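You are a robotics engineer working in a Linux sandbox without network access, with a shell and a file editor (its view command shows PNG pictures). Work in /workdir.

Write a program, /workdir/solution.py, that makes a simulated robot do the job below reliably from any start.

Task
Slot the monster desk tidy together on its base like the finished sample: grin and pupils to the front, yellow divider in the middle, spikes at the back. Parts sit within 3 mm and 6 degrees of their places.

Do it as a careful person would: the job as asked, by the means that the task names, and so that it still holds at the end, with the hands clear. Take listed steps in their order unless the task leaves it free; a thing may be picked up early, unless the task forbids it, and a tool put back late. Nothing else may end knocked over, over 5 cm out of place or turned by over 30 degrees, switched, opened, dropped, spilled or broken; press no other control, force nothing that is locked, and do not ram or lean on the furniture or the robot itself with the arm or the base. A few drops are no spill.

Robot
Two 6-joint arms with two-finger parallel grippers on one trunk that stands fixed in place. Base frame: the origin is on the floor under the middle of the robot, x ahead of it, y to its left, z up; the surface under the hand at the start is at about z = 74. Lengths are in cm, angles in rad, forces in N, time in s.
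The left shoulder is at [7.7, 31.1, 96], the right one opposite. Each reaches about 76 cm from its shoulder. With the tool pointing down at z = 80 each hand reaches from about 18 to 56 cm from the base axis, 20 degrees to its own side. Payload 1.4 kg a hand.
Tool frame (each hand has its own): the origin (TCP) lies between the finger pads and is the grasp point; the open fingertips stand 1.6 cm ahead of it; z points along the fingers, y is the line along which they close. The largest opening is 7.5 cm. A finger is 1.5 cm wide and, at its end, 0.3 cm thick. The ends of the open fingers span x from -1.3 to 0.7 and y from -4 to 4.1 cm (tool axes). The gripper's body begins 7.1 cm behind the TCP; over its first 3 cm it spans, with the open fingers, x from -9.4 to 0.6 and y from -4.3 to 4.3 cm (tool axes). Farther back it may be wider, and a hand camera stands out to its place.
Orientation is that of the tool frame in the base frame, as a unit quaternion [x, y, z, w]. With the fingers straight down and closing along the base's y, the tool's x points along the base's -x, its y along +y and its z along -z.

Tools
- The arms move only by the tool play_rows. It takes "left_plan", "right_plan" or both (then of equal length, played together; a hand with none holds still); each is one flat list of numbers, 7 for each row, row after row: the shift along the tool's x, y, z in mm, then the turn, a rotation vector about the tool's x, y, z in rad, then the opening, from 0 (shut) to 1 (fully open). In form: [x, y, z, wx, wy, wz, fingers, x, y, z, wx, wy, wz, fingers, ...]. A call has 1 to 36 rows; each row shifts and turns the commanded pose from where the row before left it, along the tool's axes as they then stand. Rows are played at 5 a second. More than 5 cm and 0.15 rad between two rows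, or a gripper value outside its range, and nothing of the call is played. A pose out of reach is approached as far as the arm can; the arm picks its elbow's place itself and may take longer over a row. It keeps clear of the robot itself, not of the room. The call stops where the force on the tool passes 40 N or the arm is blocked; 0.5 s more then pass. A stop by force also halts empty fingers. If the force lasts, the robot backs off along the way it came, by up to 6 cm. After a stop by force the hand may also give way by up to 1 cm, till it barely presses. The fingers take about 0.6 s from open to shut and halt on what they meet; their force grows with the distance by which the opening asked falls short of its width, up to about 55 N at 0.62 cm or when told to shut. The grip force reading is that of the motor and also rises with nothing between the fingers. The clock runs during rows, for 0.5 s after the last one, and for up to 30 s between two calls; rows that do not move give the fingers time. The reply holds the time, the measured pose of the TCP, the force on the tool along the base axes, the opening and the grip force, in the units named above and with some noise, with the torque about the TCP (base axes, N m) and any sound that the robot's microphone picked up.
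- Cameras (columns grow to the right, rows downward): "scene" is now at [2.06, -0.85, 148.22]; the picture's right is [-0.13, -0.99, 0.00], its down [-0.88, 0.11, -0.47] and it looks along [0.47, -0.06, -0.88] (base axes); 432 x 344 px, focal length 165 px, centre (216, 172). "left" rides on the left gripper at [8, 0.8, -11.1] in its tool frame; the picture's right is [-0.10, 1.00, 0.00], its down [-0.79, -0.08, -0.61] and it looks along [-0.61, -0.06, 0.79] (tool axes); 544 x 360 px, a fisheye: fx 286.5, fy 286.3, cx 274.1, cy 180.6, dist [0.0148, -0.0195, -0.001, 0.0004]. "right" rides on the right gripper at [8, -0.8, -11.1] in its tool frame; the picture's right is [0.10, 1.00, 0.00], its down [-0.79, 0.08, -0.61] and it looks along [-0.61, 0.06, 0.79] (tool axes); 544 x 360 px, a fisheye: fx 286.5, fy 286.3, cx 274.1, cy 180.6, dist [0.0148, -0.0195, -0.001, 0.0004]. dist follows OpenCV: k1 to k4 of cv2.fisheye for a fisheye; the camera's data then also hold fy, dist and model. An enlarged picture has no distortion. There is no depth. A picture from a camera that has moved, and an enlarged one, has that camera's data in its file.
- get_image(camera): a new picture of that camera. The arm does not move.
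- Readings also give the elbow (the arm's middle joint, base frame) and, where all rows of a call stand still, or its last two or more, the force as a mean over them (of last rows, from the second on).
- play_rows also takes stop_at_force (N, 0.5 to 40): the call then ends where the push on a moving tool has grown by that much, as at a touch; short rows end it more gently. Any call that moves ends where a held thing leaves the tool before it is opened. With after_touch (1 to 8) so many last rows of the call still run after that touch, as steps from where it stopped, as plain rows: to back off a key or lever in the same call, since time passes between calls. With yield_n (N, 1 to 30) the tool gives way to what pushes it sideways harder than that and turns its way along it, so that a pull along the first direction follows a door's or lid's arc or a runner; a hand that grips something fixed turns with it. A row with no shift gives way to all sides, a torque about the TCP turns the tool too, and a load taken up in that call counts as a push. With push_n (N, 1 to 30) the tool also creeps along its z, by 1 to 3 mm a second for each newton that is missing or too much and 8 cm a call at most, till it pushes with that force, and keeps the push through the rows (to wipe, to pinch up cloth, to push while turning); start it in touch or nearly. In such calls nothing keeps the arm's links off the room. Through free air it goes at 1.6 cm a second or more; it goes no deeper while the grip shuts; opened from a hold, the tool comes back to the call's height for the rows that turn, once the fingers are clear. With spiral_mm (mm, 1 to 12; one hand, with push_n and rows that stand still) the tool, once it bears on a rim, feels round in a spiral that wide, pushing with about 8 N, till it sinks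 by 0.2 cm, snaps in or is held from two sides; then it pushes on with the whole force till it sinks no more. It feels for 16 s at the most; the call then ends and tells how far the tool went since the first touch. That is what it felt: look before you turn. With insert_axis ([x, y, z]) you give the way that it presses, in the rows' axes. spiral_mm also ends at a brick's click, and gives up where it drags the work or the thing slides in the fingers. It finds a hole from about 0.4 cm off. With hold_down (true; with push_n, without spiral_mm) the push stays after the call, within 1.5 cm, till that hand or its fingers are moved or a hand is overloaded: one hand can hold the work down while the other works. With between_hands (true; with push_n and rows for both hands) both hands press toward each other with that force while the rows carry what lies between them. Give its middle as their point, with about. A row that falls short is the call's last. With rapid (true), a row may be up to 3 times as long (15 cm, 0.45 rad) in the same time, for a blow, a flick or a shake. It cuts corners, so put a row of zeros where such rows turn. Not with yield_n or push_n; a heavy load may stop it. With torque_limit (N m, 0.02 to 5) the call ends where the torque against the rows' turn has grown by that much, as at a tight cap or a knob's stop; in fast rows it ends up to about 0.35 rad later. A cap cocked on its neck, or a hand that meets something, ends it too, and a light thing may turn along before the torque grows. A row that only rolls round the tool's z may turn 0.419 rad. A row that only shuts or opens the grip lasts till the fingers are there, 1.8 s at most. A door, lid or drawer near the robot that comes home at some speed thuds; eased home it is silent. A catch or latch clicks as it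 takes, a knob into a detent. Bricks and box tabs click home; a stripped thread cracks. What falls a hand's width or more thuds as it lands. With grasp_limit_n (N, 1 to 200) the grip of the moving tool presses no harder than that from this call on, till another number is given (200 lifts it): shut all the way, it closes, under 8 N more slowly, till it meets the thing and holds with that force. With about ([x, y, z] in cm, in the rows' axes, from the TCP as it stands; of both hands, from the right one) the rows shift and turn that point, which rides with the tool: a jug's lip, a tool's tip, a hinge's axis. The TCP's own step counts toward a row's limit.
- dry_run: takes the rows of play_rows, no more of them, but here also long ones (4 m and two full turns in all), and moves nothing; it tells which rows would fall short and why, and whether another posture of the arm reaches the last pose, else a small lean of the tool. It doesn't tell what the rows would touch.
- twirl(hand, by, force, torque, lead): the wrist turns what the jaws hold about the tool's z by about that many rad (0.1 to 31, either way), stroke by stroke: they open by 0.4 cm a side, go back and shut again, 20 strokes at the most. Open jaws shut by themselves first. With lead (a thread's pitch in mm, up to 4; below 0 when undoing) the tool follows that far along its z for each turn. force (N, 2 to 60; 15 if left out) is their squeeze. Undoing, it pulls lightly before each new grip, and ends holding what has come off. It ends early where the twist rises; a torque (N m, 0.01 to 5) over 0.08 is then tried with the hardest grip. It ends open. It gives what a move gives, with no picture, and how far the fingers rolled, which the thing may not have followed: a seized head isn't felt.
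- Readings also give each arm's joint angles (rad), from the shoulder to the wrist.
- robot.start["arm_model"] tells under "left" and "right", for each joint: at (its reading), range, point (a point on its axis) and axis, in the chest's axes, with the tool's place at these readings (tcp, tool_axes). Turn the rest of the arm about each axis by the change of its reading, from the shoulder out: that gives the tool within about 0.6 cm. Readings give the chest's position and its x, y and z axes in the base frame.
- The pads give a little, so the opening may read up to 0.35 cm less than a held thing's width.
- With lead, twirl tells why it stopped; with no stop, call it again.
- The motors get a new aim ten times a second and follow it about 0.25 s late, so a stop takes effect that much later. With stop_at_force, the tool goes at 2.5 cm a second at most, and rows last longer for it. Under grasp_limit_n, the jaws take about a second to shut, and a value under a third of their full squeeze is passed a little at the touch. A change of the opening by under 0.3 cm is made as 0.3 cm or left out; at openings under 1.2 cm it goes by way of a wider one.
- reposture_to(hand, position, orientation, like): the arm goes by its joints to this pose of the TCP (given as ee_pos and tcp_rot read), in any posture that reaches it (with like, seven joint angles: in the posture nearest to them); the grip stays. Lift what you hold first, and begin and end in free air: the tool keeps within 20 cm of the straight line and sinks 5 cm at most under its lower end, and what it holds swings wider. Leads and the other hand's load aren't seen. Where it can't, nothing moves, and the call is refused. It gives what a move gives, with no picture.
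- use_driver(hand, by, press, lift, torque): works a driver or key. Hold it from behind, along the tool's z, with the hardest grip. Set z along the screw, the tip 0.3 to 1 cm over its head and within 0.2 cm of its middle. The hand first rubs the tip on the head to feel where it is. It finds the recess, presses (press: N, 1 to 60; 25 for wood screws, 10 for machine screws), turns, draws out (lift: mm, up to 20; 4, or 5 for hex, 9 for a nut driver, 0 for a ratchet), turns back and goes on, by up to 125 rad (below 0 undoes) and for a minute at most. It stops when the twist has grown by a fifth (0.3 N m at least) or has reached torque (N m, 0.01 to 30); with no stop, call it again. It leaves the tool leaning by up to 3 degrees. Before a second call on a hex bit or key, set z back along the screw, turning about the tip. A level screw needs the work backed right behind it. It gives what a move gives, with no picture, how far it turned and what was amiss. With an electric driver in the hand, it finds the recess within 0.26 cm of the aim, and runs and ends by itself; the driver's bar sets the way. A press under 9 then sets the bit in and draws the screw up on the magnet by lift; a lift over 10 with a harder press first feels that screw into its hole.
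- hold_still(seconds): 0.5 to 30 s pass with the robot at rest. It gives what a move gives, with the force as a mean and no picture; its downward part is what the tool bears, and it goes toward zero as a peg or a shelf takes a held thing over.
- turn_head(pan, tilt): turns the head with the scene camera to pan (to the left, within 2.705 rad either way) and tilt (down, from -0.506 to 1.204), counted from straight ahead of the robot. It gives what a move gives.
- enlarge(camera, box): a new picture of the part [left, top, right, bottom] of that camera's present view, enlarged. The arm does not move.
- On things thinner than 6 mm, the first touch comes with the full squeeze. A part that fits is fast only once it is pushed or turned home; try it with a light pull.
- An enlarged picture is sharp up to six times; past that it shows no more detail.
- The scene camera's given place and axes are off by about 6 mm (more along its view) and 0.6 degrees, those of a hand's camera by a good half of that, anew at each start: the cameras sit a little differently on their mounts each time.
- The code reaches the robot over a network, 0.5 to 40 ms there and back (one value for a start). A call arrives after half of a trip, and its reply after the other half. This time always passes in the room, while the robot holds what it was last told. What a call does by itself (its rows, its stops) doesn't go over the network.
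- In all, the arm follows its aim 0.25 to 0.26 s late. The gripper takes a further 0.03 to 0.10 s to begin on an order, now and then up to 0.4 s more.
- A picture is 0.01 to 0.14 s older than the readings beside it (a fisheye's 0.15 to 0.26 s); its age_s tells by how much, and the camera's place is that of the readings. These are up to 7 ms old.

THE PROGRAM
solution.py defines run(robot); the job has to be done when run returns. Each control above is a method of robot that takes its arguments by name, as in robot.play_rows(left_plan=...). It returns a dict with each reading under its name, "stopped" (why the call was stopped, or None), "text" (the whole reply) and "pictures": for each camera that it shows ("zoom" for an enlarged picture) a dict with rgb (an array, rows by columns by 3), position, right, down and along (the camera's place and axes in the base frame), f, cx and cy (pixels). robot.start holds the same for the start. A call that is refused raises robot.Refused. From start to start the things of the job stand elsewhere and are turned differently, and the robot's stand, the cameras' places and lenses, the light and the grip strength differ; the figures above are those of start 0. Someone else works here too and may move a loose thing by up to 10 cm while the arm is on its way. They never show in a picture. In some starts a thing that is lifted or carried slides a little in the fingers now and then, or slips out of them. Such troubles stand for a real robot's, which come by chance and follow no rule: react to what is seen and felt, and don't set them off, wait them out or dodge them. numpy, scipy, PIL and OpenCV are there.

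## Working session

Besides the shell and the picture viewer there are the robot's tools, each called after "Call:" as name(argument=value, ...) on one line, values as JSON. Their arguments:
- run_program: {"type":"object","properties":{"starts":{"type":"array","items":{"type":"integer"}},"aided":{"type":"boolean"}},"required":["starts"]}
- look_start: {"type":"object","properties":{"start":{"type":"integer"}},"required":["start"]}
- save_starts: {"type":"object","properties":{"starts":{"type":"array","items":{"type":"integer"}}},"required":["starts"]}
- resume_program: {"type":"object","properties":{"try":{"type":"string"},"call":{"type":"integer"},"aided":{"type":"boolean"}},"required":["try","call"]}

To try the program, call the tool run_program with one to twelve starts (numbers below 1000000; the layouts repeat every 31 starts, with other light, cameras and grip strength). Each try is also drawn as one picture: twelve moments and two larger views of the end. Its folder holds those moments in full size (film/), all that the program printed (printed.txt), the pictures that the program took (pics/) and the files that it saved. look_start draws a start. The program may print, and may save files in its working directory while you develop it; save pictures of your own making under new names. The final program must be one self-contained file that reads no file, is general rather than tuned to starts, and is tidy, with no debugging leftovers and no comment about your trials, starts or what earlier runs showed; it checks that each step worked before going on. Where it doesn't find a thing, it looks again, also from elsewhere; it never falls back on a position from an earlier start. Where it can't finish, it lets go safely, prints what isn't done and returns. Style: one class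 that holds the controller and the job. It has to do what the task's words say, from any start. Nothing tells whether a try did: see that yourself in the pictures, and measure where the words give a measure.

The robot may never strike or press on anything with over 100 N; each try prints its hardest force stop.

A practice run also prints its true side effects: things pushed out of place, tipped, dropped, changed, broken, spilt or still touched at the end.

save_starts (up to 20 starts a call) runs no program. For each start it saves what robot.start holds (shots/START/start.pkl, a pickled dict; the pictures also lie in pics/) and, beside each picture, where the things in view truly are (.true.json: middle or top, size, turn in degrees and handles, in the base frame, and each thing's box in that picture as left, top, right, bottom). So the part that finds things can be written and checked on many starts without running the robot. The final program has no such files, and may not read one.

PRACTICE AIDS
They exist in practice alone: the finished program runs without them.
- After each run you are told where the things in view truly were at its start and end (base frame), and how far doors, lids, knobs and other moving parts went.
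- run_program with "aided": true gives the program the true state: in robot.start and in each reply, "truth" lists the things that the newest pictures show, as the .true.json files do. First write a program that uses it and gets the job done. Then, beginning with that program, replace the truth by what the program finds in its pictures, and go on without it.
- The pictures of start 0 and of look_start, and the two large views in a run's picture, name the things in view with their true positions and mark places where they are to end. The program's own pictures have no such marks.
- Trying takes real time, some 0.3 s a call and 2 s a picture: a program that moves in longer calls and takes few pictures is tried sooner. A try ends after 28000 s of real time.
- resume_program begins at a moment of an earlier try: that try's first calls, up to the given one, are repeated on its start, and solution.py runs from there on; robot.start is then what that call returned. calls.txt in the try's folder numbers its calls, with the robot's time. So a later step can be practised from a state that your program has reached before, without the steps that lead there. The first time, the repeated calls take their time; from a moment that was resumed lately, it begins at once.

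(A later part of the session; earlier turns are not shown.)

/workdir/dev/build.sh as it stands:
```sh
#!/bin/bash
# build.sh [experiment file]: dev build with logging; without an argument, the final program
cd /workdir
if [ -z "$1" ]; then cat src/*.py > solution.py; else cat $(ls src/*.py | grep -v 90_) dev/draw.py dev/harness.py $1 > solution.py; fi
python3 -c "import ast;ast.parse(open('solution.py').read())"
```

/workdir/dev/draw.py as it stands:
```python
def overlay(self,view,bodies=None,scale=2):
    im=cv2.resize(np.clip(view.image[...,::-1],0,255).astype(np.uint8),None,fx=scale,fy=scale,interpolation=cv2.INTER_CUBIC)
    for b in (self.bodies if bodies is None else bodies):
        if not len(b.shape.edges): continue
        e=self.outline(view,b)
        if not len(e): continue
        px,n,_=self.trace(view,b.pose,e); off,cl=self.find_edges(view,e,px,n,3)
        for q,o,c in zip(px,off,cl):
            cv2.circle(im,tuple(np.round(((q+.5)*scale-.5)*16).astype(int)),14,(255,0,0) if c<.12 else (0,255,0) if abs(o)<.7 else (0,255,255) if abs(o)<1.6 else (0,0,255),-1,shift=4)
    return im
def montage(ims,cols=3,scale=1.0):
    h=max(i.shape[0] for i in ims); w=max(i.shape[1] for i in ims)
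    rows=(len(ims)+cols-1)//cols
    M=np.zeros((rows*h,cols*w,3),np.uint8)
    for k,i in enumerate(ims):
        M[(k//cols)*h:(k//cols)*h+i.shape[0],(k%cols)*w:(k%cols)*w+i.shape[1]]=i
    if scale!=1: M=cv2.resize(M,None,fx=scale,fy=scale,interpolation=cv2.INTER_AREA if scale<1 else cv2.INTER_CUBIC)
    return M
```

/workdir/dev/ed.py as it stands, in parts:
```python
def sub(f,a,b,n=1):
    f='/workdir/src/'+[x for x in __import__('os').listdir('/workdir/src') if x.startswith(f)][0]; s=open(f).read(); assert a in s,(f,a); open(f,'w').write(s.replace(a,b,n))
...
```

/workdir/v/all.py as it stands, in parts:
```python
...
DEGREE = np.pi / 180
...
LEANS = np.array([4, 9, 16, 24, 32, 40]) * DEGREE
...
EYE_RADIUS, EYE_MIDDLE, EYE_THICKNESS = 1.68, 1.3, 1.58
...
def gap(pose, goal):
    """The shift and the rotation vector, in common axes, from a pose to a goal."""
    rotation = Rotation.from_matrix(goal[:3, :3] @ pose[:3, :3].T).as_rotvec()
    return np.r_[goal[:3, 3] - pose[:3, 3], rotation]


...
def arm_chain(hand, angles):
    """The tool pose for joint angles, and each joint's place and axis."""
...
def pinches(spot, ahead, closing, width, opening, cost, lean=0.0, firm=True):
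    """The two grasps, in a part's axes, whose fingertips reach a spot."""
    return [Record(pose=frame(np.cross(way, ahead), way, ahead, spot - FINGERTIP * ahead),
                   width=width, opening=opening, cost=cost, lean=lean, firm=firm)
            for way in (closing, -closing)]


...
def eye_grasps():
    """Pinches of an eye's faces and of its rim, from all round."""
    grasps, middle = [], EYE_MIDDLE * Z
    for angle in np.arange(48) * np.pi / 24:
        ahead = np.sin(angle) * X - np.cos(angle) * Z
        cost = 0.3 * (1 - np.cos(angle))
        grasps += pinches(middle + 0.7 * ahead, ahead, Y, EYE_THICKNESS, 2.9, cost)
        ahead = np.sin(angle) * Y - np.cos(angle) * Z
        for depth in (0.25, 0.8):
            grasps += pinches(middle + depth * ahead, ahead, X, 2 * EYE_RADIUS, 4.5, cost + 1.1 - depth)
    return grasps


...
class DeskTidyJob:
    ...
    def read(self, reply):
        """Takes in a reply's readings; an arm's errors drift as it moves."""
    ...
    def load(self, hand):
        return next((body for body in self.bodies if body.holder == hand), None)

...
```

```bash
cd /workdir; cat dev/harness.py; cat dev/x5.py; cat dev/t33.py dev/t35.py dev/synth.py; cat dev/brief.sh; cat dev/ed.py
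```

```text
import pickle,time,traceback,os
np.set_printoptions(precision=2,suppress=True,linewidth=250)
def mmdeg(g): return np.r_[g[:3]*10,g[3:]/DEGREE]
class Counter:
    def __init__(s,r): s.r=r; s.n=0; s.start=r.start; s.Refused=r.Refused
    def __getattr__(s,k):
        def call(**kw): s.n+=1; return getattr(s.r,k)(**kw)
        return call
class Dev(DeskTidyJob):
    n=0; truth=None; t0=time.time(); pics=True; seen={}
    def log(s,*a):
        with open('log.txt','a') as f: print(f"{s.readings['t']:6.1f} #{s.robot.n}",*a,file=f)
    def read(s,reply):
        r=super().read(reply)
        if reply.get('truth'):
            s.truth=reply['truth']
            with open('truth.txt','a') as f: print(s.readings['t'],str(s.truth),file=f)
        if reply.get('stopped'): s.log('STOPPED',reply['stopped'],reply['text'][:200].split('\nleft_ee')[0].replace('\n',' '))
        for l in reply.get('text','').split('\n'):
            if 'sound' in l or 'heard' in l or 'thud' in l or 'click' in l: s.log('SOUND',l)
        return r
    def play(s,hand,path=(),opening=None,still=0,**o):
        a=s.arms[hand]; q0=a.angles.copy(); r=super().play(hand,path,opening,still,**o)
        with open('raw.pkl','ab') as f: pickle.dump((s.robot.n,hand,q0,np.reshape(path,(-1,6)),a.angles.copy(),s.readings[hand+'_joint angles'],s.readings[hand+'_wrist_force'],bool(s.low)),f)
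        return r
    def save(s,view,tag='',bodies=None):
        s.n+=1
        if s.pics:
            im=overlay(s,view,bodies,scale=1); cv2.putText(im,f"{s.n} t{s.readings['t']:.0f} {view.holder} {tag}",(4,34),0,.55,(0,0,255),1); cv2.imwrite(f"o{s.n:03d}.jpg",im)
    def observe(s,view,focus=None):
        p0=view.pose.copy(); f0=focus.pose.copy() if focus else None; ok=super().observe(view,focus); s.save(view); g=gap(p0,view.pose)
        s.log('    look',s.n,view.holder,f"cam {length(g[:3])*10:.1f}mm {length(g[3:])/DEGREE:.2f}d",' '.join(f"{b.kind[:3]}{'*' if b is focus else ''}:{len(b.spots)}/{b.support:.2f}" for b in s.bodies if b.kind not in('board',) and len(getattr(b,'spots',[]))>5),f"d{mmdeg(gap(np.eye(4),inverse(f0)@focus.pose)).round(1)}" if focus else '','' if ok else 'LOST')
        return ok
    def find_set_up(s,view):
        super().find_set_up(view); s.save(view); s.log('parts',[b.kind for b in s.bodies])
    def work(s):
        try: super().work()
        except Trouble as e: s.log('TROUBLE',e); checkpoint(s); raise
    def advance(s,seat):
        checkpoint(s); s.log('ADVANCE',seat); super().advance(seat)
        s.log('SEATS',' '.join(f"{k}:{m.distance*10:.1f}mm/{m.angle/DEGREE:.1f}d" for k in SEATS for m in [s.misfit(k)] if m.distance<3))
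    def fasten(s,body,pose,doubts):
        s.log('FASTEN',body.kind,mmdeg(gap(np.eye(4),inverse(pose)@body.pose)).round(1)); super().fasten(body,pose,doubts)
    def plan(s,body,seat):
        t=time.process_time(); m=super().plan(body,seat)
        s.log('plan',body.kind,body.holder,body.pose[:3,3].round(1),f"{m.cost:.2f}",*((m.hand,m.grasp.pose[:3,2:].T.ravel(),'w',round(m.grasp.width,1),'lean',round(m.grasp.lean/DEGREE),m.action.func.__name__) if np.isfinite(m.cost) else ()),f"cpu {time.process_time()-t:.1f}"); return m
    def examine(s,body):
        super().examine(body); s.log('EXAMINED',body.kind,place(body.pose,body.shape.middle).round(1),'z',body.pose[:3,2],'y',body.pose[:3,1],'' if any(b is body for b in s.bodies) else 'FORGOTTEN')
    def make_out(s,view,kind):
        t=time.process_time(); pickle.dump(({k:v for k,v in s.__dict__.items() if k not in('robot','low')},view),open(f'mo{s.robot.n}.pkl','wb')) if kind!='eye' else 0
        b=super().make_out(view,kind); s.save(view); s.log('made out',kind,s.n,b and (b.pose[:3,3].round(1),round(b.support,2)),f"cpu {time.process_time()-t:.1f}"); return b
    def put_away(s,body):
        s.log('PUT AWAY',body.kind); super().put_away(body); s.log('put at',body.pose[:3,3],body.pose[:3,2])
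    def steer(s,hand,goal,tolerance=0.1,tries=3):
        r=super().steer(hand,goal,tolerance,tries); s.log('    steer',hand,f"{r:.2f}/{tolerance:.2f}"); return r
    def take(s,hand,body,grasp):
        super().take(hand,body,grasp); s.log('TAKEN',hand,s.arms[hand].width,s.readings[hand+'_gripper_force'],f'rise {s.arms[hand].reading[2,3]-s.lv:.2f}')
    def approach(s,hand,body,grasp):
        super().approach(hand,body,grasp); s.lv=s.arms[hand].reading[2,3]
    def lower(s,body,goal,mouths,cameras):
        s.low=(body,goal); r=super().lower(body,goal,mouths,cameras); s.low=None; s.log('LOWERED',f"{r*10:.1f}mm"); return r
    low=None
    def watch(s,body,cameras):
        super().watch(body,cameras)
        if s.low: s.log('  off',mmdeg(gap(np.eye(4),inverse(s.low[1]())@body.pose)).round(1),'F',s.readings[body.holder+'_wrist_force'],'w',s.arms[body.holder].width)
def checkpoint(j):
    d={k:v for k,v in j.__dict__.items() if k not in('robot','low')}; pickle.dump(d,open(f'ck{j.robot.n}.pkl','wb'))
def resume(robot,path):
    j=Dev.__new__(Dev); j.__dict__=pickle.load(open(path,'rb')); j.robot=Counter(robot); j.robot.n=int(path.split('ck')[-1][:-4]); return j
def run(robot):
    j=resume(robot,RESUME) if RESUME else Dev(Counter(robot))
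    try: experiment(j)
    except Exception: j.log(traceback.format_exc()); print('EXC',traceback.format_exc()[-200:])
    j.log('real',round(time.time()-j.t0),'cpu',round(time.process_time()))
RESUME=None
def experiment(j):
    j.run()
exec(open('/workdir/dev/synth.py').read())
from multiprocessing import Pool
def one(a):
    n,off=a
    j,B=world(n,off); out=[]
    eyes=[(e.pose[:3,3]-B)[:2].round(0).tolist() for e in j.named('eye')]
    for seat,(kind,_) in SEATS.items():
        L=j.loose(kind)
        if not L: out.append('-'); continue
        ms=[j.plan(b,seat) for b in L]; k=int(np.argmin([m.cost for m in ms])); out.append(desc(ms[k])); seat_it(j,L[k],seat)
    return f"{n} B{B[:2]} {' '.join(out)} eyes {eyes}"
off=tuple(map(float,sys.argv[1:3]))
for r in Pool(os.cpu_count()).imap(one,[(n,off) for n in range(31)]): print(r)
exec(open('/workdir/dev/synth.py').read())
for n in range(31):
    j,B=world(n,(.4,0))
    for e in j.named('eye'):
        if e.pose[0,3]>B[0]:
            t=time.process_time(); s=j.shut_in(e); out=[]
            if s:
                for seat,(kind,_) in list(SEATS.items())[:5]:
                    m=j.cheapest(e,j.origin(e),[l for l,_ in j.stopovers(e)]); out.append(desc(m)+str(m.action.args[1][:3,3].round(0)) if np.isfinite(m.cost) else 'INF')
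                    seat_it(j,j.loose(kind)[0],seat)
            print(n,(e.pose[:3,3]-B).round(0),s,*out,f"{time.process_time()-t:.1f}")
exec(open('/workdir/dev/load.py').read())
import json
def things(n):
    T={}
    for f in glob.glob(f'/workdir/shots/{n}/pics/*.true.json'):
        for t in json.load(open(f))['things']: T[(t['name'],tuple(t['centre']))]=t
    return list(T.values())
def world(n,off=(0,0),flip=0):
    j=DeskTidyJob(Fake(n,None)); T=things(n)
    d=[t for t in T if t['name']=='divider panel'][0]['centre']; B=np.array([d[0]-10+off[0],d[1]-17.5+off[1],BOARD_Z])
    def add(kind,P):
        b=j.new_body(kind); j.assume(b,P,doubt(.1,1)); j.bodies.append(b); return b
    R=turn(-Z*np.pi/2)
    for k,p in (('side',(-6,17.5)),('side',(-6,32)),('divider',(10,17.5)),('spiked',(6.5,33)),('face',(-4.5,-17.5))):
        P=shift(*B+(*p,0))@R; add(k,P); add('stand',P)
    add('sample',shift(*B+(7.8,-32.5,0))@R); j.base=add('base',shift(*B)@R); j.board=add('board',shift(*B-X)@R); add('room',j.board.pose)
    for t in T:
        if t['name']=='wooden eye':
            rest=np.eye(4) if t['tilt']<20 else (EYE_RESTS[3] if t['tilt']>160 else EYE_RESTS[1+flip])
            e=add('eye',np.eye(4)); P=turn(Z*t['yaw']*DEGREE)@rest; P=shift(*(np.array(t['centre'])+(*off,0)-place(P,e.shape.middle)))@P; j.assume(e,P,doubt(.1,1))
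    for h in HANDS: teleport(j,h,shift(*PARKING[h])@TOOL_DOWN)
    return j,B
def seat_it(j,b,seat): j.assume(b,j.base.pose@SEATS[seat][1],doubt(.1,1))
def desc(m): return 'INF' if np.isinf(m.cost) else f"{m.cost:.1f}{m.hand[0]}{'' if m.action.func.__name__=='insert' else '*'}{'/%d'%round(m.grasp.lean/DEGREE) if m.grasp.lean else ''}"
#!/bin/bash
# brief.sh run [pattern]: the main events of a run
grep -E "${2:-plan|FASTEN|LOWERED|TROUBLE|Trouble:|Error|STOPPED|SOUND|LOST|real|EXAMINED|made out}" runs/$1/log.txt | cut -c1-${3:-170}
def sub(f,a,b,n=1):
    f='/workdir/src/'+[x for x in __import__('os').listdir('/workdir/src') if x.startswith(f)][0]; s=open(f).read(); assert a in s,(f,a); open(f,'w').write(s.replace(a,b,n))
def redef(name,text):
    """replace a method (with its decorators) by new text"""
    import re,glob
    for f in glob.glob('/workdir/src/*.py'):
        s=open(f).read(); m=re.search(r'^(    @\w+\n)?    def '+name+r'\(',s,re.M)
        if m:
            e=re.search(r'(?<=\n)(    @|    def |    # ----|\S)',s[m.end():]); end=m.end()+e.start() if e else len(s)
            open(f,'w').write(s[:m.start()]+(text.strip('\n')+'\n'+('\n' if e else '') if text else '')+s[end:]); return
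    raise KeyError(name)
```

```bash
cd /workdir; cp -r src bak/src_$(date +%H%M); python3 - <<'E'
exec(open('dev/ed.py').read())
sub('10','''        grasps += pinches(middle + 0.7 * ahead, ahead, Y, EYE_THICKNESS, 2.9, cost)
''','''        for lean in np.r_[0, LEANS[2:4], -LEANS[2:4]] if np.cos(angle) > 0.7 else [0]:
            grasps += pinches(middle + (0.7 - 2 * abs(lean)) * ahead, ahead, Y, EYE_THICKNESS,
                              2.9 + 2 * abs(lean), cost + 12 * abs(lean), lean)
''')
E
time python3 dev/t33.py 0.4 0; python3 dev/t35.py
```

```text
0 B[45.9 -3. ] 0.1l 0.0l 0.4l 1.4l/4 0.0r 0.0r 2.5r* eyes [[-14.0, -36.0], [1.0, -15.0]]
1 B[45.9 -3. ] 0.1l 0.0l 0.4l 1.4l/4 0.0r 0.7r 3.4r* eyes [[-10.0, -36.0], [10.0, -16.0]]
2 B[45.9 -3. ] 0.1l 0.0l 0.4l 1.4l/4 0.0r 0.0r 2.8r* eyes [[4.0, -13.0], [-12.0, -10.0]]
3 B[50.9  2. ] 0.1l 0.0l 5.2l/9 2.9l/9 0.2r 0.4r 3.9r eyes [[-16.0, -25.0], [-9.0, -30.0]]
4 B[50.9 12. ] 0.0l 0.0l 2.7l/16 1.5l/4 0.3l 0.9l 7.7r* eyes [[-12.0, -47.0], [0.0, -17.0]]
5 B[45.9 -8. ] 0.1r 0.1l 0.5l 1.1l 0.0r 0.0r 0.2r eyes [[-16.0, -36.0], [-14.0, -18.0]]
6 B[50.9  2. ] 0.1l 0.0l 5.2l/9 2.9l/9 0.2r 0.3l 0.2r eyes [[-14.0, -20.0], [-10.0, -39.0]]
7 B[40.9 12. ] 0.0l 0.0l 0.0l 0.0l 0.0l 0.0l 5.7r* eyes [[-14.0, -6.0], [-17.0, -41.0]]
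8 B[45.9  2. ] 0.1l 0.0l 0.4l 0.3l 0.1r 0.2r 0.0r eyes [[-6.0, -41.0], [4.0, -18.0]]
9 B[45.9 -3. ] 0.1l 0.0l 0.4l 1.4l/4 0.0r 0.0r 0.0r eyes [[-12.0, -31.0], [-6.0, -39.0]]
10 B[50.9 -3. ] 0.2r 0.1l 3.5l/9 5.5l*/9 0.1r 0.4r INF eyes [[11.0, -6.0], [-2.0, -41.0]]
11 B[45.9 -8. ] 0.1r 0.1l 0.5l 1.1l 0.0r 0.0r 0.0r eyes [[-14.0, -18.0], [-12.0, -13.0]]
12 B[45.9 -8. ] 0.1r 0.1l 0.5l 1.1l 0.0r 0.6r 5.7r* eyes [[-16.0, -32.0], [-22.0, -12.0]]
13 B[50.9 12. ] 0.0l 0.0l 2.7l/16 1.5l/4 0.3l 2.7r* 2.5r* eyes [[-7.0, -36.0], [-13.0, -36.0]]
14 B[50.9 -3. ] 0.2r 0.1l 3.5l/9 5.5l*/9 0.1r 0.6l 0.7r eyes [[-17.0, -19.0], [-12.0, -40.0]]
15 B[55.9 -8. ] 0.4r 0.2l 8.3r/40 10.6l*/16 0.2r 0.6r 3.3r* eyes [[-3.0, -43.0], [-4.0, -34.0]]
16 B[50.9 -8. ] 0.1r 0.1l 3.2l/9 5.4l*/9 0.1r 0.1r 0.0r eyes [[-11.0, -7.0], [-9.0, -43.0]]
17 B[50.9  7. ] 0.1l 0.0l 3.6l/16 1.9l/4 0.3r 1.8l 10.6r* eyes [[7.0, -14.0], [-6.0, -42.0]]
18 B[45.9 -3. ] 0.1l 0.0l 0.4l 1.4l/4 0.0r 0.2r 5.7r* eyes [[-21.0, -43.0], [-12.0, -10.0]]
19 B[45.9  2. ] 0.1l 0.0l 0.4l 0.3l 0.1r 0.2r 0.7r eyes [[-11.0, -26.0], [-16.0, -23.0]]
20 B[50.9 -3. ] 0.2r 0.1l 3.5l/9 5.5l*/9 0.1r 2.7r* 3.2r* eyes [[-14.0, -22.0], [7.0, -20.0]]
21 B[50.9  7. ] 0.1l 0.0l 3.6l/16 1.9l/4 0.3r 0.8r 1.6r eyes [[12.0, -11.0], [-13.0, -40.0]]
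22 B[55.9 -3. ] 0.5r 0.1l 13.5l*/32 10.1l*/24 0.4r 0.8r 0.4r eyes [[-17.0, 2.0], [-10.0, -11.0]]
23 B[45.9  2. ] 0.1l 0.0l 0.4l 0.3l 0.1r 0.0l 0.0r eyes [[-15.0, -1.0], [-5.0, -37.0]]
24 B[45.9  7. ] 0.0l 0.0l 0.6l 0.2l 0.1r 0.0l 0.6l eyes [[3.0, -15.0], [-11.0, -12.0]]
25 B[45.9 -3. ] 0.1l 0.0l 0.4l 1.4l/4 0.0r 0.2r 0.5r eyes [[8.0, -16.0], [-11.0, -6.0]]
26 B[45.9  7. ] 0.0l 0.0l 0.6l 0.2l 0.1r 0.3r 0.9r eyes [[-8.0, -35.0], [-3.0, -33.0]]
27 B[40.9  7. ] 0.0l 0.0l 0.0l 0.1l 0.1l 0.0l 0.3l eyes [[-8.0, -12.0], [-8.0, -20.0]]
28 B[50.9  2. ] 0.1l 0.0l 5.2l/9 2.9l/9 0.2r 1.2r 6.3r*/-16 eyes [[3.0, -20.0], [7.0, -11.0]]
29 B[45.9 -8. ] 0.1r 0.1l 0.5l 1.1l 0.0r 0.0r 0.0r eyes [[-14.0, 0.0], [-13.0, -29.0]]
30 B[45.9  7. ] 0.0l 0.0l 0.6l 0.2l 0.1r 0.3r 0.2r eyes [[6.0, -18.0], [-12.0, -33.0]]
0 [  1. -15.   0.] False 5.0
1 [ 10. -16.   0.] False 4.7
2 [  4. -13.   0.] False 5.1
4 [  0. -17.   0.] False 0.1
8 [  4. -18.   0.] False 0.0
10 [11. -6.  0.] True 3.6r*[ 40. -36.  75.] 6.9r*/-16[ 40. -36.  75.] 7.5r*/-24[ 40. -36.  75.] 7.8r*/-24[ 40. -36.  75.] INF 22.2
17 [  7. -14.   0.] False 0.2
20 [  7. -20.   0.] False 4.2
21 [ 12. -11.   0.] False 0.1
24 [  3. -15.   0.] False 0.1
25 [  8. -16.   0.] False 0.2
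28 [  3. -20.   0.] False 0.2
28 [  7. -11.   0.] False 4.3
30 [  6. -18.   0.] False 0.0
real	1m34.586s
user	2m55.024s
sys	0m2.248s
```

```bash
cd /workdir; dev/build.sh dev/x5.py
```

```text
(no output)
```

Call:
run_program(starts=[15,22,10,28], aided=true)

```text
start 15: the program ran to its end; ended at 842 s after 489 calls; force stops 0; side effects: none; picture: runs/030_start15/film.png
truly, at the start (base frame, cm): side panel middle [49.5, 9.5, 79.2], turned -90.0 degrees; side panel middle [49.5, 24.0, 79.2], turned -90.0 degrees; spiked panel middle [62.0, 25.0, 80.9], turned -90.0 degrees; divider panel middle [65.5, 9.5, 78.9], turned -90.0 degrees; face panel middle [51.0, -25.5, 79.5], turned -90.0 degrees; wooden eye middle [52.5, -50.7, 75.5], turned -4.0 degrees; wooden eye middle [52.0, -42.5, 76.4], turned 149.0 degrees; finished desk tidy middle [63.3, -40.5, 81.6], turned -90.0 degrees
truly, at the end (base frame, cm): side panel middle [56.5, -13.1, 79.9], turned -180.0 degrees; side panel middle [56.5, -3.1, 79.9], turned 0.0 degrees; spiked panel middle [62.0, 25.0, 80.9], turned -90.0 degrees; divider panel middle [65.6, 8.5, 78.9], turned -90.0 degrees; face panel middle [51.0, -25.5, 79.5], turned -90.0 degrees; wooden eye middle [52.5, -50.7, 75.5], turned -4.0 degrees; wooden eye middle [52.0, -42.5, 76.4], turned 149.0 degrees
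Setback: the right hand missed the divider.
Setback: the divider slipped out of the right hand.
Setback: the right hand was stopped on its way.
Setback: the divider slipped out of the right hand.
Setback: the divider slipped out of the left hand.
Setback: the divider slipped out of the right hand.
Setback: the right hand was stopped on its way.
Setback: the divider slipped out of the right hand.
Setback: the right hand was stopped on its way.
Setback: the divider slipped out of the right hand.
Setback: the divider slipped out of the left hand.
Setback: the divider slipped out of the left hand.
Not done: divider, spikes, face, left eye, right eye.

start 22: the program ran to its end; ended at 465 s after 313 calls; force stops 0; side effects: none; picture: runs/030_start22/film.png
truly, at the start (base frame, cm): side panel middle [49.5, 14.5, 79.2], turned -90.0 degrees; side panel middle [49.5, 29.0, 79.2], turned -90.0 degrees; spiked panel middle [62.0, 30.0, 80.9], turned -90.0 degrees; divider panel middle [65.5, 14.5, 78.9], turned -90.0 degrees; face panel middle [51.0, -20.5, 79.5], turned -90.0 degrees; wooden eye middle [38.8, -1.0, 76.4], turned 139.0 degrees; wooden eye middle [45.7, -13.9, 76.4], turned 171.0 degrees; finished desk tidy middle [63.3, -35.5, 81.6], turned -90.0 degrees; red jumper middle [58.3, -69.9, 76.7], its own corners (two of the hem, then the upper outer ends) [[59.2, -60.6, 74.5], [63.6, -81.1, 74.2], [57.3, -72.0, 74.1], [56.1, -70.7, 74.1]], the middle of its top edge [65.5, -72.3, 74.2], 15% lying open
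truly, at the end (base frame, cm): side panel middle [56.1, -7.7, 79.9], turned 179.0 degrees; side panel middle [56.2, 2.3, 79.9], turned 179.0 degrees; spiked panel middle [62.0, 30.0, 80.9], turned -90.0 degrees; divider panel middle [69.6, 14.1, 75.9], turned -90.0 degrees; face panel middle [51.0, -20.5, 79.5], turned -90.0 degrees; wooden eye middle [38.8, -1.0, 76.4], turned 139.0 degrees; wooden eye middle [45.7, -13.9, 76.4], turned 171.0 degrees
Setback: no divider can be brought to its place.
Setback: the divider slipped out of the left hand.
Setback: the left hand cannot reach its goal.
Setback: the divider slipped out of the left hand.
Setback: no divider can be brought to its place.
Setback: no divider can be brought to its place.
Setback: no divider can be brought to its place.
Setback: no divider can be brought to its place.
Setback: no divider can be brought to its place.
Setback: no divider can be brought to its place.
Setback: no divider can be brought to its place.
Setback: no divider can be brought to its place.
Not done: divider, spikes, face, left eye, right eye.

start 10: the program ran to its end; ended at 1675 s after 1075 calls; force stops 0; side effects: dt back is still touched; picture: runs/030_start10/film.png
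truly, at the start (base frame, cm): side panel middle [44.5, 14.5, 79.2], turned -90.0 degrees; side panel middle [44.5, 29.0, 79.2], turned -90.0 degrees; spiked panel middle [57.0, 30.0, 80.9], turned -90.0 degrees; divider panel middle [60.5, 14.5, 78.9], turned -90.0 degrees; face panel middle [46.0, -20.5, 79.5], turned -90.0 degrees; wooden eye middle [61.2, -9.5, 76.4], turned 130.0 degrees; wooden eye middle [48.6, -43.8, 76.4], turned 110.0 degrees; desk tidy base middle [50.5, -3.0, 75.6], turned -90.0 degrees; desk tidy project board middle [49.5, -3.0, 75.4], turned -90.0 degrees; finished desk tidy middle [58.3, -35.5, 81.6], turned -90.0 degrees
truly, at the end (base frame, cm): side panel middle [54.4, -9.1, 80.0], turned 158.0 degrees; side panel middle [57.9, -3.5, 76.6], turned 161.0 degrees; spiked panel middle [18.9, 38.2, 92.3], turned -179.0 degrees; divider panel middle [56.7, -4.7, 80.9], turned -118.0 degrees; face panel middle [46.0, -20.5, 79.5], turned -90.0 degrees; wooden eye middle [39.5, -35.6, 76.4], turned 1.0 degrees; wooden eye middle [48.6, -43.8, 76.4], turned 110.0 degrees
Setback: the right hand was stopped on its way.
Setback: what should bear the spiked is out of place.
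Setback: the spiked does not go in.
Setback: what should bear the spiked is out of place.
Setback: the left hand was stopped on its way.
Setback: the side is not where it was.
Setback: no side can be brought to its place.
Setback: the base is not to be seen.
Setback: no side can be brought to its place.
Setback: no side can be brought to its place.
Setback: no side can be brought to its place.
Setback: no side can be brought to its place.
Not done: left side, divider, spikes, face, left eye, right eye.

start 28: the program ran to its end; ended at 678 s after 278 calls; force stops 0; side effects: none; picture: runs/030_start28/film.png
truly, at the start (base frame, cm): side panel middle [44.5, 19.5, 79.2], turned -90.0 degrees; side panel middle [44.5, 34.0, 79.2], turned -90.0 degrees; spiked panel middle [57.0, 35.0, 80.9], turned -90.0 degrees; divider panel middle [60.5, 19.5, 78.9], turned -90.0 degrees; face panel middle [46.0, -15.5, 79.5], turned -90.0 degrees; wooden eye middle [53.8, -18.2, 76.4], turned -96.0 degrees; wooden eye middle [57.8, -8.9, 76.4], turned 105.0 degrees; finished desk tidy middle [58.3, -30.5, 81.6], turned -90.0 degrees; red jumper middle [53.3, -64.9, 76.7], its own corners (two of the hem, then the upper outer ends) [[54.2, -55.6, 74.5], [58.5, -76.1, 74.2], [52.2, -67.0, 74.1], [51.0, -65.7, 74.1]], the middle of its top edge [60.5, -67.4, 74.2], 15% lying open
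truly, at the end (base frame, cm): side panel middle [50.5, -3.0, 79.9], turned 0.0 degrees; side panel middle [50.5, 7.0, 79.9], turned 180.0 degrees; spiked panel middle [57.0, 35.0, 80.9], turned -90.0 degrees; divider panel middle [65.1, 18.8, 75.8], turned -90.0 degrees; face panel middle [46.0, -15.5, 79.5], turned -90.0 degrees; wooden eye middle [53.8, -18.2, 76.4], turned -96.0 degrees; wooden eye middle [39.8, -35.0, 76.4], turned -90.0 degrees
Setback: the divider slipped out of the left hand.
Setback: no divider can be brought to its place.
Setback: no divider can be brought to its place.
Setback: no divider can be brought to its place.
Setback: no divider can be brought to its place.
Setback: no divider can be brought to its place.
Setback: no divider can be brought to its place.
Setback: no divider can be brought to its place.
Setback: no divider can be brought to its place.
Setback: no divider can be brought to its place.
Setback: no divider can be brought to its place.
Setback: no divider can be brought to its place.
Not done: divider, spikes, face, left eye, right eye.
```

```bash
cd /workdir; for s in 28 22 10; do echo "== $s"; dev/brief.sh 030_start$s "plan|TAKEN|TROUBLE|FASTEN|LOWERED|EXAM|STOPPED|SOUND|PUT|put at|made out" | head -34; done
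```

```text
== 28
  41.7 #18 made out eye 5 (array([ 53.6, -18.4,  74.9]), np.float64(0.88)) cpu 0.8
  51.2 #20 EXAMINED eye [ 53.5 -18.3  76.4] z [-0.03 -0.01  1.  ] y [ 1.   -0.08  0.02] 
  66.9 #23 made out eye 8 (array([55.2,  8.8, 74.9]), np.float64(0.9)) cpu 0.7
  75.6 #25 EXAMINED eye [55.2  8.8 76.4] z [-0.01  0.    1.  ] y [-0.04 -1.    0.  ] FORGOTTEN
  89.6 #36 made out eye 12 (array([57.9, -9. , 74.9]), np.float64(1.0)) cpu 0.7
  94.3 #38 EXAMINED eye [57.9 -9.  76.5] z [-0.02  0.    1.  ] y [-0.97 -0.25 -0.02] 
  94.3 #38 plan eye None [ 53.9 -18.4  74.9] 1.50 right [ 0.    0.5  -0.87  0.   -0.4   1.99] w 3.4 lean 0 insert cpu 0.3
  94.3 #38 plan eye None [57.9 -9.  75. ] 6.30 right [ 0.26  0.   -0.97 -0.38  0.    2.71] w 1.6 lean -16 set_down cpu 4.3
  94.3 #38 plan side None [44.5 19.5 74.9] 0.14 left [ 0.5   0.   -0.87 -2.1   0.    7.57] w 0.6 lean 0 insert cpu 0.1
  94.3 #38 plan side None [44.5 34.1 74.9] 0.14 left [-0.5   0.   -0.87  2.1   0.    7.57] w 0.6 lean 0 insert cpu 0.1
 122.2 #51 TAKEN left 0.52 37.0 rise 3.60
 149.3 #76 LOWERED 0.4mm
 154.8 #81 FASTEN side [ 0.  -1.   0.4 -0.2  0.1  0.2]
 154.8 #81 plan eye None [ 53.9 -18.6  74.9] 1.51 right [ 0.    0.5  -0.87  0.   -0.4   1.99] w 3.4 lean 0 insert cpu 0.3
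 154.8 #81 plan eye None [57.9 -9.  75. ] 4.38 right [ 0.   -0.38 -0.92  0.    0.52  2.55] w 3.4 lean 0 set_down cpu 4.6
 154.8 #81 plan side None [44.6 34.1 74.9] 0.02 left [-0.17  0.   -0.98  2.03  0.    7.6 ] w 0.6 lean 0 insert cpu 0.1
 182.6 #92 TAKEN left 0.52 36.2 rise 3.69
 210.8 #121 LOWERED 0.5mm
 216.2 #126 FASTEN side [ 0.4  0.2  0.6  0.3 -0.  -0.3]
 216.2 #126 plan eye None [ 54.  -18.5  74.9] 1.51 right [ 0.    0.5  -0.87  0.   -0.4   1.99] w 3.4 lean 0 insert cpu 0.2
 216.2 #126 plan eye None [57.9 -9.  75. ] 6.34 right [ 0.26  0.   -0.97 -0.38  0.    2.71] w 1.6 lean -16 set_down cpu 4.0
 216.2 #126 plan divider None [60.4 19.3 74.8] 4.14 left [ 0.5   0.   -0.87 -2.1   0.    7.57] w 0.6 lean -16 insert cpu 2.5
 249.0 #140 STOPPED stopped in row 7 (left hand): the held thing left the tool; the commanded pose is now the measured one t: 249.0
 250.3 #141 TROUBLE the divider slipped out of the left hand
 257.7 #150 plan eye None [ 54.  -18.5  74.9] 2.21 right [-0.    0.61 -0.79  0.   -0.49  1.93] w 3.4 lean 0 insert cpu 0.2
 257.7 #150 plan eye None [57.9 -9.  75. ] 7.42 right [ 0.26  0.   -0.97 -0.38  0.    2.71] w 1.6 lean -16 set_down cpu 3.4
 269.1 #160 made out divider 59 (array([68.8, 18.8, 74.5]), np.float64(0.94)) cpu 6.0
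 283.5 #164 EXAMINED divider [65.3 18.9 75.7] z [-0.95 -0.    0.31] y [-0.31  0.   -0.95] 
 283.5 #164 plan divider None [69.1 18.9 74.5] inf cpu 24.8
 283.5 #164 TROUBLE no divider can be brought to its place
 324.8 #177 EXAMINED divider [65.3 18.8 75.7] z [-0.94  0.01  0.35] y [-0.35 -0.01 -0.94] 
 324.8 #177 plan eye None [ 54.  -18.5  74.9] 2.83 right [ 0.    0.71 -0.71  0.   -0.57  1.87] w 3.4 lean 0 insert cpu 0.1
 324.8 #177 plan eye None [57.9 -9.  75. ] 8.62 right [ 0.26  0.   -0.97 -0.38  0.    2.71] w 1.6 lean -16 set_down cpu 3.2
 324.8 #177 plan divider None [69.1 18.7 74.3] inf cpu 30.6
== 22
  43.8 #19 made out eye 5 None cpu 0.1
  48.8 #21 made out eye 7 (array([ 46.7, -13.7,  74.9]), np.float64(1.0)) cpu 0.8
  56.2 #23 EXAMINED eye [ 46.7 -13.8  76.5] z [ 0.01 -0.01  1.  ] y [-0.15 -0.99 -0.01] 
  61.0 #25 made out eye 10 (array([39.9, -0.8, 74.9]), np.float64(1.0)) cpu 1.2
  65.8 #27 EXAMINED eye [39.9 -0.7 76.5] z [ 0.   -0.01  1.  ] y [-0.66 -0.75 -0.01] 
  65.8 #27 plan side None [50.8 14.7 74.9] 0.92 right [-0.87  0.   -0.5   2.17  0.    7.5 ] w 0.6 lean 0 insert cpu 0.1
  65.8 #27 plan side None [50.9 29.3 74.9] 0.96 left [ 0.77  0.   -0.64  1.85  0.    7.53] w 0.6 lean 0 insert cpu 0.1
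  88.6 #40 TAKEN right 0.54 31.9 rise 3.09
 119.6 #71 LOWERED 0.2mm
 124.6 #76 FASTEN side [-0.4  0.2  0.3 -0.4 -0.1 -0.5]
 124.6 #76 plan side None [50.8 29.3 74.9] 0.14 left [-0.5   0.   -0.87  2.1   0.    7.57] w 0.6 lean 0 insert cpu 0.1
 159.7 #91 TAKEN left 0.51 34.4 rise 3.04
 193.5 #129 LOWERED 5.1mm
 206.1 #148 LOWERED 1.0mm
 211.2 #153 FASTEN side [ 0.2  0.4  1.   0.2 -0.1  0.3]
 211.2 #153 plan divider None [66.8 14.6 74.9] inf cpu 6.8
 211.2 #153 TROUBLE no divider can be brought to its place
 232.3 #163 plan divider None [66.8 14.7 74.9] 16.60 left [ 0.17  0.   -0.98 -0.03  0.    8.29] w 0.6 lean 32 hand_over cpu 5.4
 261.9 #178 STOPPED stopped in row 3 (left hand): the held thing left the tool; the commanded pose is now the measured one t: 261.9
 263.3 #179 TROUBLE the divider slipped out of the left hand
 278.9 #198 made out divider 79 (array([66.7, 14.6, 75. ]), np.float64(0.94)) cpu 5.9
 291.6 #202 EXAMINED divider [66.7 14.7 79. ] z [ 0.   -0.01  1.  ] y [-1. -0.  0.] 
 291.6 #202 plan divider None [66.7 14.7 75. ] 16.36 left [-0.34  0.   -0.94  2.07  0.    7.94] w 0.6 lean -24 hand_over cpu 5.1
 302.6 #207 TROUBLE the left hand cannot reach its goal
 311.9 #216 plan divider None [66.7 14.6 74.9] 17.77 left [-0.17  0.   -0.98 -1.97  0.    8.29] w 0.6 lean -32 hand_over cpu 4.6
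 343.0 #232 STOPPED stopped in row 4 (left hand): the held thing left the tool; the commanded pose is now the measured one t: 343.0
 344.4 #233 TROUBLE the divider slipped out of the left hand
 360.5 #252 made out divider 89 (array([74.5, 14.3, 74.7]), np.float64(0.84)) cpu 13.6
 385.3 #256 EXAMINED divider [71.  14.2 75.7] z [-0.91  0.02  0.42] y [-0.42 -0.   -0.91] 
 385.3 #256 plan divider None [74.6 14.1 74.1] inf cpu 8.3
 385.3 #256 TROUBLE no divider can be brought to its place
 399.7 #265 plan divider None [74.6 14.2 74.1] inf cpu 8.8
 399.7 #265 TROUBLE no divider can be brought to its place
 410.9 #273 plan divider None [74.6 14.2 74.1] inf cpu 8.3
== 10
  42.3 #18 made out eye 5 (array([ 47.9, -44.5,  74.9]), np.float64(1.0)) cpu 1.3
  46.9 #20 EXAMINED eye [ 47.8 -44.5  76.4] z [-0.01 -0.03  1.  ] y [-0.94 -0.34 -0.01] 
  57.9 #23 made out eye 8 (array([ 60.9, -10.3,  74.9]), np.float64(0.96)) cpu 0.7
  63.1 #25 EXAMINED eye [ 60.9 -10.3  76.5] z [-0.   -0.02  1.  ] y [-0.76 -0.65 -0.02] 
  63.1 #25 plan eye None [ 60.9 -10.3  75. ] inf cpu 4.5
  63.1 #25 PUT AWAY eye
  85.7 #37 TAKEN right 3.29 32.6 rise 3.04
 103.2 #48 LOWERED -1.0mm
 108.3 #52 put at [ 38.73 -36.34  74.89] [0.   0.01 1.  ]
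 108.3 #52 plan side None [44.4 14.  74.9] 0.24 right [-0.64  0.   -0.77  2.13  0.    7.55] w 0.6 lean 0 insert cpu 0.1
 108.3 #52 plan side None [44.6 28.6 74.9] 0.24 left [ 0.64  0.   -0.77 -2.13  0.    7.55] w 0.6 lean 0 insert cpu 0.1
 133.5 #64 TAKEN right 0.52 35.9 rise 3.41
 160.7 #91 LOWERED -0.3mm
 166.1 #96 FASTEN side [-0.4  0.2  0.2 -0.1 -0.1 -0.2]
 166.1 #96 plan side None [44.6 28.7 74.9] 0.06 left [-0.34  0.   -0.94  2.07  0.    7.59] w 0.6 lean 0 insert cpu 0.1
 194.4 #110 TAKEN left 0.52 35.6 rise 3.78
 217.8 #131 LOWERED 4.0mm
 235.7 #160 LOWERED -0.2mm
 240.8 #165 FASTEN side [-0.8  0.2 -0.   0.4  0.2  0.1]
 240.8 #165 plan divider None [60.2 13.9 74.8] 5.79 right [-0.94  0.   -0.34  0.19  0.    7.82] w 0.6 lean 24 insert cpu 2.0
 273.7 #180 STOPPED stopped in row 5 (right hand): the arm was blocked; the commanded pose is now the measured one t: 273.7
 275.0 #181 TROUBLE the right hand was stopped on its way
 287.9 #192 plan divider right [ 12.5 -46.3  96.9] 4.45 right [-0.94  0.   -0.34  0.19  0.    7.47] w 0.6 lean 16 insert cpu 1.4
 327.2 #234 LOWERED 0.2mm
 332.4 #239 FASTEN divider [-0.3  0.3  0.5  0.3 -0.  -0.1]
 332.4 #239 plan spiked None [57.  29.5 75. ] 5.84 left [-0.34  0.   -0.94  4.07  0.    9.28] w 0.6 lean 9 hand_over cpu 1.6
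 368.1 #254 TAKEN left 0.56 32.9 rise 3.89
 399.1 #271 TAKEN right 0.56 35.5 rise -0.07
 399.1 #271 plan spiked right [44.7  4.1 93.4] 1.14 right [ 0.87  0.   -0.5  -5.77  0.   10.2 ] w 0.6 lean 0 insert cpu 0.1
 447.9 #321 LOWERED 4.5mm
 460.2 #336 LOWERED 4.7mm
 472.5 #351 LOWERED 4.5mm
 482.7 #364 LOWERED 3.6mm
 485.1 #369 TROUBLE what should bear the spiked is out of place
```

```bash
cd /workdir; awk '$1>=216 && $1<=251' runs/030_start28/log.txt | cut -c1-200; python3 dev/tr.py 030_start28 216 260 divider; cat dev/tr.py; sed -n '134,141p' runs/030_start28/calls.txt | cut -c1-250; cat dev/load.py
```

```text
 216.2 #125     look 52 right cam 0.4mm 0.08d sid:199/0.98 sid*:237/0.97 spi:71/0.28 div:105/0.28 fac:40/1.00 bas:195/0.77 d[ 0.3 -0.2 -0.1  0.4 -0.   0. ] 
 216.2 #126     look 53 left cam 0.2mm 0.11d sid:34/0.94 sid*:194/0.93 div:12/0.58 bas:273/0.78 d[-0.   0.3  0.2 -0.2 -0.  -0.1] 
 216.2 #126 FASTEN side [ 0.4  0.2  0.6  0.3 -0.  -0.3]
 216.2 #126 SEATS right side:0.4mm/0.3d left side:0.0mm/0.0d
 216.2 #126 plan eye None [ 54.  -18.5  74.9] 1.51 right [ 0.    0.5  -0.87  0.   -0.4   1.99] w 3.4 lean 0 insert cpu 0.2
 216.2 #126 plan eye None [57.9 -9.  75. ] 6.34 right [ 0.26  0.   -0.97 -0.38  0.    2.71] w 1.6 lean -16 set_down cpu 4.0
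 216.2 #126 ADVANCE divider
 216.2 #126 plan divider None [60.4 19.3 74.8] 4.14 left [ 0.5   0.   -0.87 -2.1   0.    7.57] w 0.6 lean -16 insert cpu 2.5
 236.3 #130     steer left 0.17/0.20
 236.3 #131     look 54 left cam 1.2mm 0.17d spi:57/0.33 div*:159/0.98 d[ 3.8 -4.4  0.4  1.  -0.1  0.4] 
 238.0 #132     steer left 0.07/0.20
 238.0 #133     look 55 left cam 1.3mm 0.26d spi:37/0.89 div*:157/0.98 d[ 0.3  1.3 -0.6  0.2 -0.1 -0. ] 
 241.9 #136     steer left 0.29/0.12
 246.8 #139     steer left 0.53/0.35
 249.0 #140 STOPPED stopped in row 7 (left hand): the held thing left the tool; the commanded pose is now the measured one t: 249.0
 250.3 #141 TROUBLE the divider slipped out of the left hand
216.2 divider (60.5, 19.5, 78.9) y-90.0 t0
245.0 divider (60.2, 19.5, 79.0) y-90.0 t7
245.9 divider (60.2, 19.5, 78.9) y-90.0 t6
249.0 divider (62.2, 18.6, 77.2) y-85.0 t86
250.3 divider (65.1, 18.8, 75.8) y-90.0 t67
import sys,ast,re
def truth(run):
    for l in open(f'/workdir/runs/{run}/truth.txt'):
        t,r=l.split(' ',1); yield float(t),ast.literal_eval(r)
if __name__=='__main__':
    run,t0,t1=sys.argv[1],float(sys.argv[2]),float(sys.argv[3]); pat=sys.argv[4] if len(sys.argv)>4 else 'panel|base|eye'; last={}
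    for t,T in truth(run):
        if t>t1: break
        if t<t0: continue
        out=[]
        for o in T:
            if not re.search(pat,o['name']): continue
            v=(tuple(o['centre']),o.get('yaw'),o.get('tilt'))
            if v not in last.setdefault(o['name'],[])[-2:]:
                last[o['name']].append(v); out.append(f"{o['name'].replace(' panel','').replace('desk tidy ','')} {v[0]} y{v[1]} t{v[2]}")
        if out: print(t,' | '.join(out))
134 239.9 s play_rows
135 241.0 s play_rows
136 241.9 s play_rows
137 245.0 s play_rows
138 245.9 s play_rows
139 246.8 s play_rows
140 249.0 s play_rows
141 250.3 s play_rows
import os; os.environ['OPENBLAS_NUM_THREADS']='1'
import glob,pickle,time,sys
exec(compile(''.join(open(f).read() for f in sorted(glob.glob('/workdir/src/*.py')))+open('/workdir/dev/draw.py').read(),'/workdir/v/all.py','exec'))
open('/workdir/v/all.py','w').write(''.join(open(f).read() for f in sorted(glob.glob('/workdir/src/*.py')))+open('/workdir/dev/draw.py').read())
np.set_printoptions(precision=2,suppress=True,linewidth=200)
class Fake:
    def __init__(s,n,L):
        s.start=pickle.load(open(f'/workdir/shots/{n}/start.pkl','rb')); s.L=L; s.i=0
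    def get_image(s,camera): return {**s.L[0]['state'],'pictures':{'scene':s.L[0]['pic']}}
    def enlarge(s,camera,box):
        s.i=s.i%4+1; return {'pictures':{'zoom':s.L[s.i]['pic']}}
def yaw(P): return np.degrees(np.arctan2(P[1,0],P[0,0]))
def ck(path):
    j=DeskTidyJob.__new__(DeskTidyJob); j.__dict__=pickle.load(open('/workdir/runs/'+path+'.pkl','rb')); j.__dict__.setdefault('base',j.named('base')[0]); j.__dict__.setdefault('board',j.named('board')[0]); j.__dict__.setdefault('setbacks',0); return j
def teleport(j,h,T,w=None):
    a=j.arms[h]; a.angles=j.solve(h,T)[0]; a.reading=arm_chain(h,a.angles)[0]
    if w is not None: a.width=w; a.gripper.shape=gripper_shape(w)
    j.refresh()
```

```bash
cd /workdir; cat > dev/raw.py <<'E'
exec(open('/workdir/dev/load.py').read())
run,a,b=sys.argv[1],int(sys.argv[2]),int(sys.argv[3])
f=open(f'/workdir/runs/{run}/raw.pkl','rb')
while True:
    try: n,hand,q0,path,q1,ja,F,low,*more=pickle.load(f)
    except EOFError: break
    if a<=n<=b:
        T0,T1=arm_chain(hand,q0)[0],arm_chain(hand,q1)[0]; G=arm_chain(hand,path[-1])[0] if len(path) else T0
        sc=np.r_[1,1,1,[1/DEGREE]*3]
        print(n,hand,len(path),'at',T0[:3,3],'cmd',gap(T0,G)*sc,'did',gap(T0,T1)*sc,'F',F,*more)
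E
python3 dev/raw.py 030_start28 134 141; ls runs/030_start28 | grep -v '^o' | head -30; python3 dev/raw.py 030_start10 174 182;  python3 dev/tr.py 030_start10 260 280 divider; python3 dev/raw.py 030_start10 248 255;  python3 dev/tr.py 030_start10 350 370 spiked
```

```text
134 left 5 at [59.95 16.27 85.43] cmd [ 0.73  0.94 -2.65 -0.09 -0.06 -0.36] did [ 0.42  1.06 -3.51  0.52  0.99 -0.42] F [0.4, -0.8, 0.0]
135 left 2 at [60.37 17.33 81.92] cmd [ 0.31 -0.12  0.86 -0.62 -1.05  0.06] did [ 0.63 -0.09  1.37 -0.97 -1.59  0.1 ] F [-1.1, 0.4, -0.6]
136 left 1 at [61.   17.24 83.29] cmd [-0.32 -0.03 -0.51  0.36  0.55 -0.04] did [-0.52  0.09 -0.68  0.25  0.82 -0.17] F [-1.1, 0.1, -0.8]
137 left 0 at [60.48 17.33 82.61] cmd [0. 0. 0. 0. 0. 0.] did [-0.63  0.09  0.16  0.7   1.85 -0.5 ] F [-1.4, 0.1, -0.3]
138 left 1 at [59.85 17.42 82.77] cmd [ 0.63 -0.09 -0.16 -0.7  -1.85  0.5 ] did [ 0.05  0.05 -0.09 -0.08 -0.46  0.12] F [-2.8, 1.8, 0.9]
139 left 1 at [59.9  17.47 82.68] cmd [ 0.58 -0.14 -0.07 -0.62 -1.39  0.38] did [ 0.08  0.02 -0.02 -0.28 -0.29  0.13] F [-1.8, -0.9, 2.5]
140 left 6 at [59.98 17.49 82.66] cmd [ 0.5  -0.15  3.55 -0.34 -1.1   0.25] did [ 1.7  -0.57  3.21 -2.03 -4.98  0.82] F [1.9, -1.7, 0.2]
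141 left 0 at [61.68 16.92 85.87] cmd [0. 0. 0. 0. 0. 0.] did [-0.08 -0.05 -0.08  0.17  0.24 -0.17] F [-0.3, -0.4, 0.2]
calls.txt
ck126.pkl
ck141.pkl
ck150.pkl
ck164.pkl
ck177.pkl
ck186.pkl
ck194.pkl
ck202.pkl
ck210.pkl
ck245.pkl
ck254.pkl
ck262.pkl
ck270.pkl
ck278.pkl
ck38.pkl
ck81.pkl
film
film.png
log.txt
mo160.pkl
pics
printed.txt
raw.pkl
solution.py
truth.txt
174 right 1 at [60.2  15.18 84.3 ] cmd [-0.04 -0.04 -0.16 -0.16  0.05 -0.25] did [ 0.02  0.02 -0.28 -0.26  0.04 -0.43] F [0.0, 0.7, 0.1]
175 right 1 at [60.22 15.2  84.02] cmd [-0.06 -0.06  0.12  0.1   0.    0.18] did [-0.05 -0.2  -0.39 -0.21  0.49 -0.01] F [-1.5, -0.4, 0.2]
176 right 0 at [60.17 15.   83.63] cmd [0. 0. 0. 0. 0. 0.] did [-0.46  0.19  0.16  0.42  1.08  0.88] F [-1.6, -1.3, 1.1]
177 right 1 at [59.71 15.19 83.79] cmd [ 0.46 -0.19 -0.16 -0.42 -1.08 -0.88] did [ 0.12  0.06  0.1  -0.22  0.01 -0.05] F [2.3, 2.5, 0.8]
178 right 1 at [59.83 15.25 83.89] cmd [ 0.34 -0.25 -0.26 -0.2  -1.09 -0.83] did [ 0.08  0.02 -0.03  0.13 -0.92  0.  ] F [3.9, 2.6, 0.1]
179 right 5 at [59.91 15.27 83.86] cmd [ 0.28 -0.32  3.38 -0.33 -0.17 -0.83] did [-0.66 -0.63  0.75 -2.04  3.65 -1.45] F [-1.1, 0.5, 1.0]
180 right 4 at [59.25 14.64 84.61] cmd [ 0.94  0.31  2.63  1.68 -3.83  0.64] did [-0.14  0.02  0.08  0.12  2.35 -1.06] F [1.7, 1.3, 1.2]
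181 right 0 at [59.11 14.66 84.69] cmd [0. 0. 0. 0. 0. 0.] did [ 0.03  0.02  0.12 -0.01 -0.59  0.29] F [0.7, 0.8, 1.3]
182 right 3 at [59.14 14.68 84.81] cmd [ 0.01 -0.03  2.1  -0.   -0.   -0.  ] did [-0.18 -0.34  0.36 -1.1   0.62 -0.21] F [1.9, 0.9, -0.1]
260.4 divider (60.5, 14.5, 78.9) y-90.0 t0
267.4 divider (60.3, 14.6, 78.9) y-90.0 t5
268.5 divider (60.3, 14.6, 78.9) y-90.0 t4
269.4 divider (60.3, 14.7, 78.9) y-90.0 t4
271.6 divider (59.9, 14.5, 79.4) y-90.0 t11
273.7 divider (59.9, 14.5, 79.5) y-90.0 t11
275.0 divider (59.9, 14.5, 79.6) y-90.0 t11
276.4 divider (59.9, 14.2, 79.8) y-89.0 t13
248 left 0 at [57.24 26.43 83.69] cmd [0. 0. 0. 0. 0. 0.] did [-0.71 -0.03 -0.21  0.06  1.83 -0.58] F [-0.3, 0.5, 0.6]
249 left 2 at [56.53 26.4  83.48] cmd [ 0.71  0.03  0.21 -0.06 -1.83  0.58] did [ 0.07  0.02  0.01 -0.01 -0.22  0.29] F [0.1, -0.4, 1.5]
250 left 1 at [56.6  26.42 83.49] cmd [ 0.64  0.01  0.2  -0.05 -1.62  0.29] did [ 0.04  0.   -0.01 -0.07 -0.24 -0.05] F [-0.5, -0.2, 1.9]
251 left 6 at [56.64 26.42 83.48] cmd [ 0.64  0.03  3.81  0.02 -1.38  0.33] did [ 1.37 -0.01  3.59 -0.35 -3.57  1.  ] F [-0.4, 0.4, -1.0]
252 left 2 at [58.01 26.41 87.07] cmd [-0.73  0.04  0.22  0.38  2.19 -0.66] did [ 0.   -0.07  0.63  0.25 -0.04 -0.16] F [0.8, -0.3, -0.5]
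253 left 2 at [58.01 26.34 87.7 ] cmd [-0.73  0.11 -0.41  0.13  2.23 -0.5 ] did [-0.62  0.16 -0.06  0.12  2.05 -0.37] F [4.5, -1.4, 0.1]
254 left 0 at [57.39 26.5  87.64] cmd [0. 0. 0. 0. 0. 0.] did [-0.02 -0.01 -0.06 -0.01  0.16  0.03] F [0.5, -0.2, -0.5]
350.1 spiked (57.0, 30.0, 80.9) y-90.0 t0
360.4 spiked (56.5, 30.0, 80.9) y-90.0 t6
361.5 spiked (56.6, 30.0, 80.9) y-90.0 t5
364.4 spiked (58.1, 29.9, 84.5) y-89.0 t10
365.5 spiked (58.2, 30.0, 85.1) y-89.0 t11
366.6 spiked (57.5, 30.1, 85.0) y-90.0 t9
368.1 spiked (57.5, 30.1, 85.0) y-90.0 t8
```

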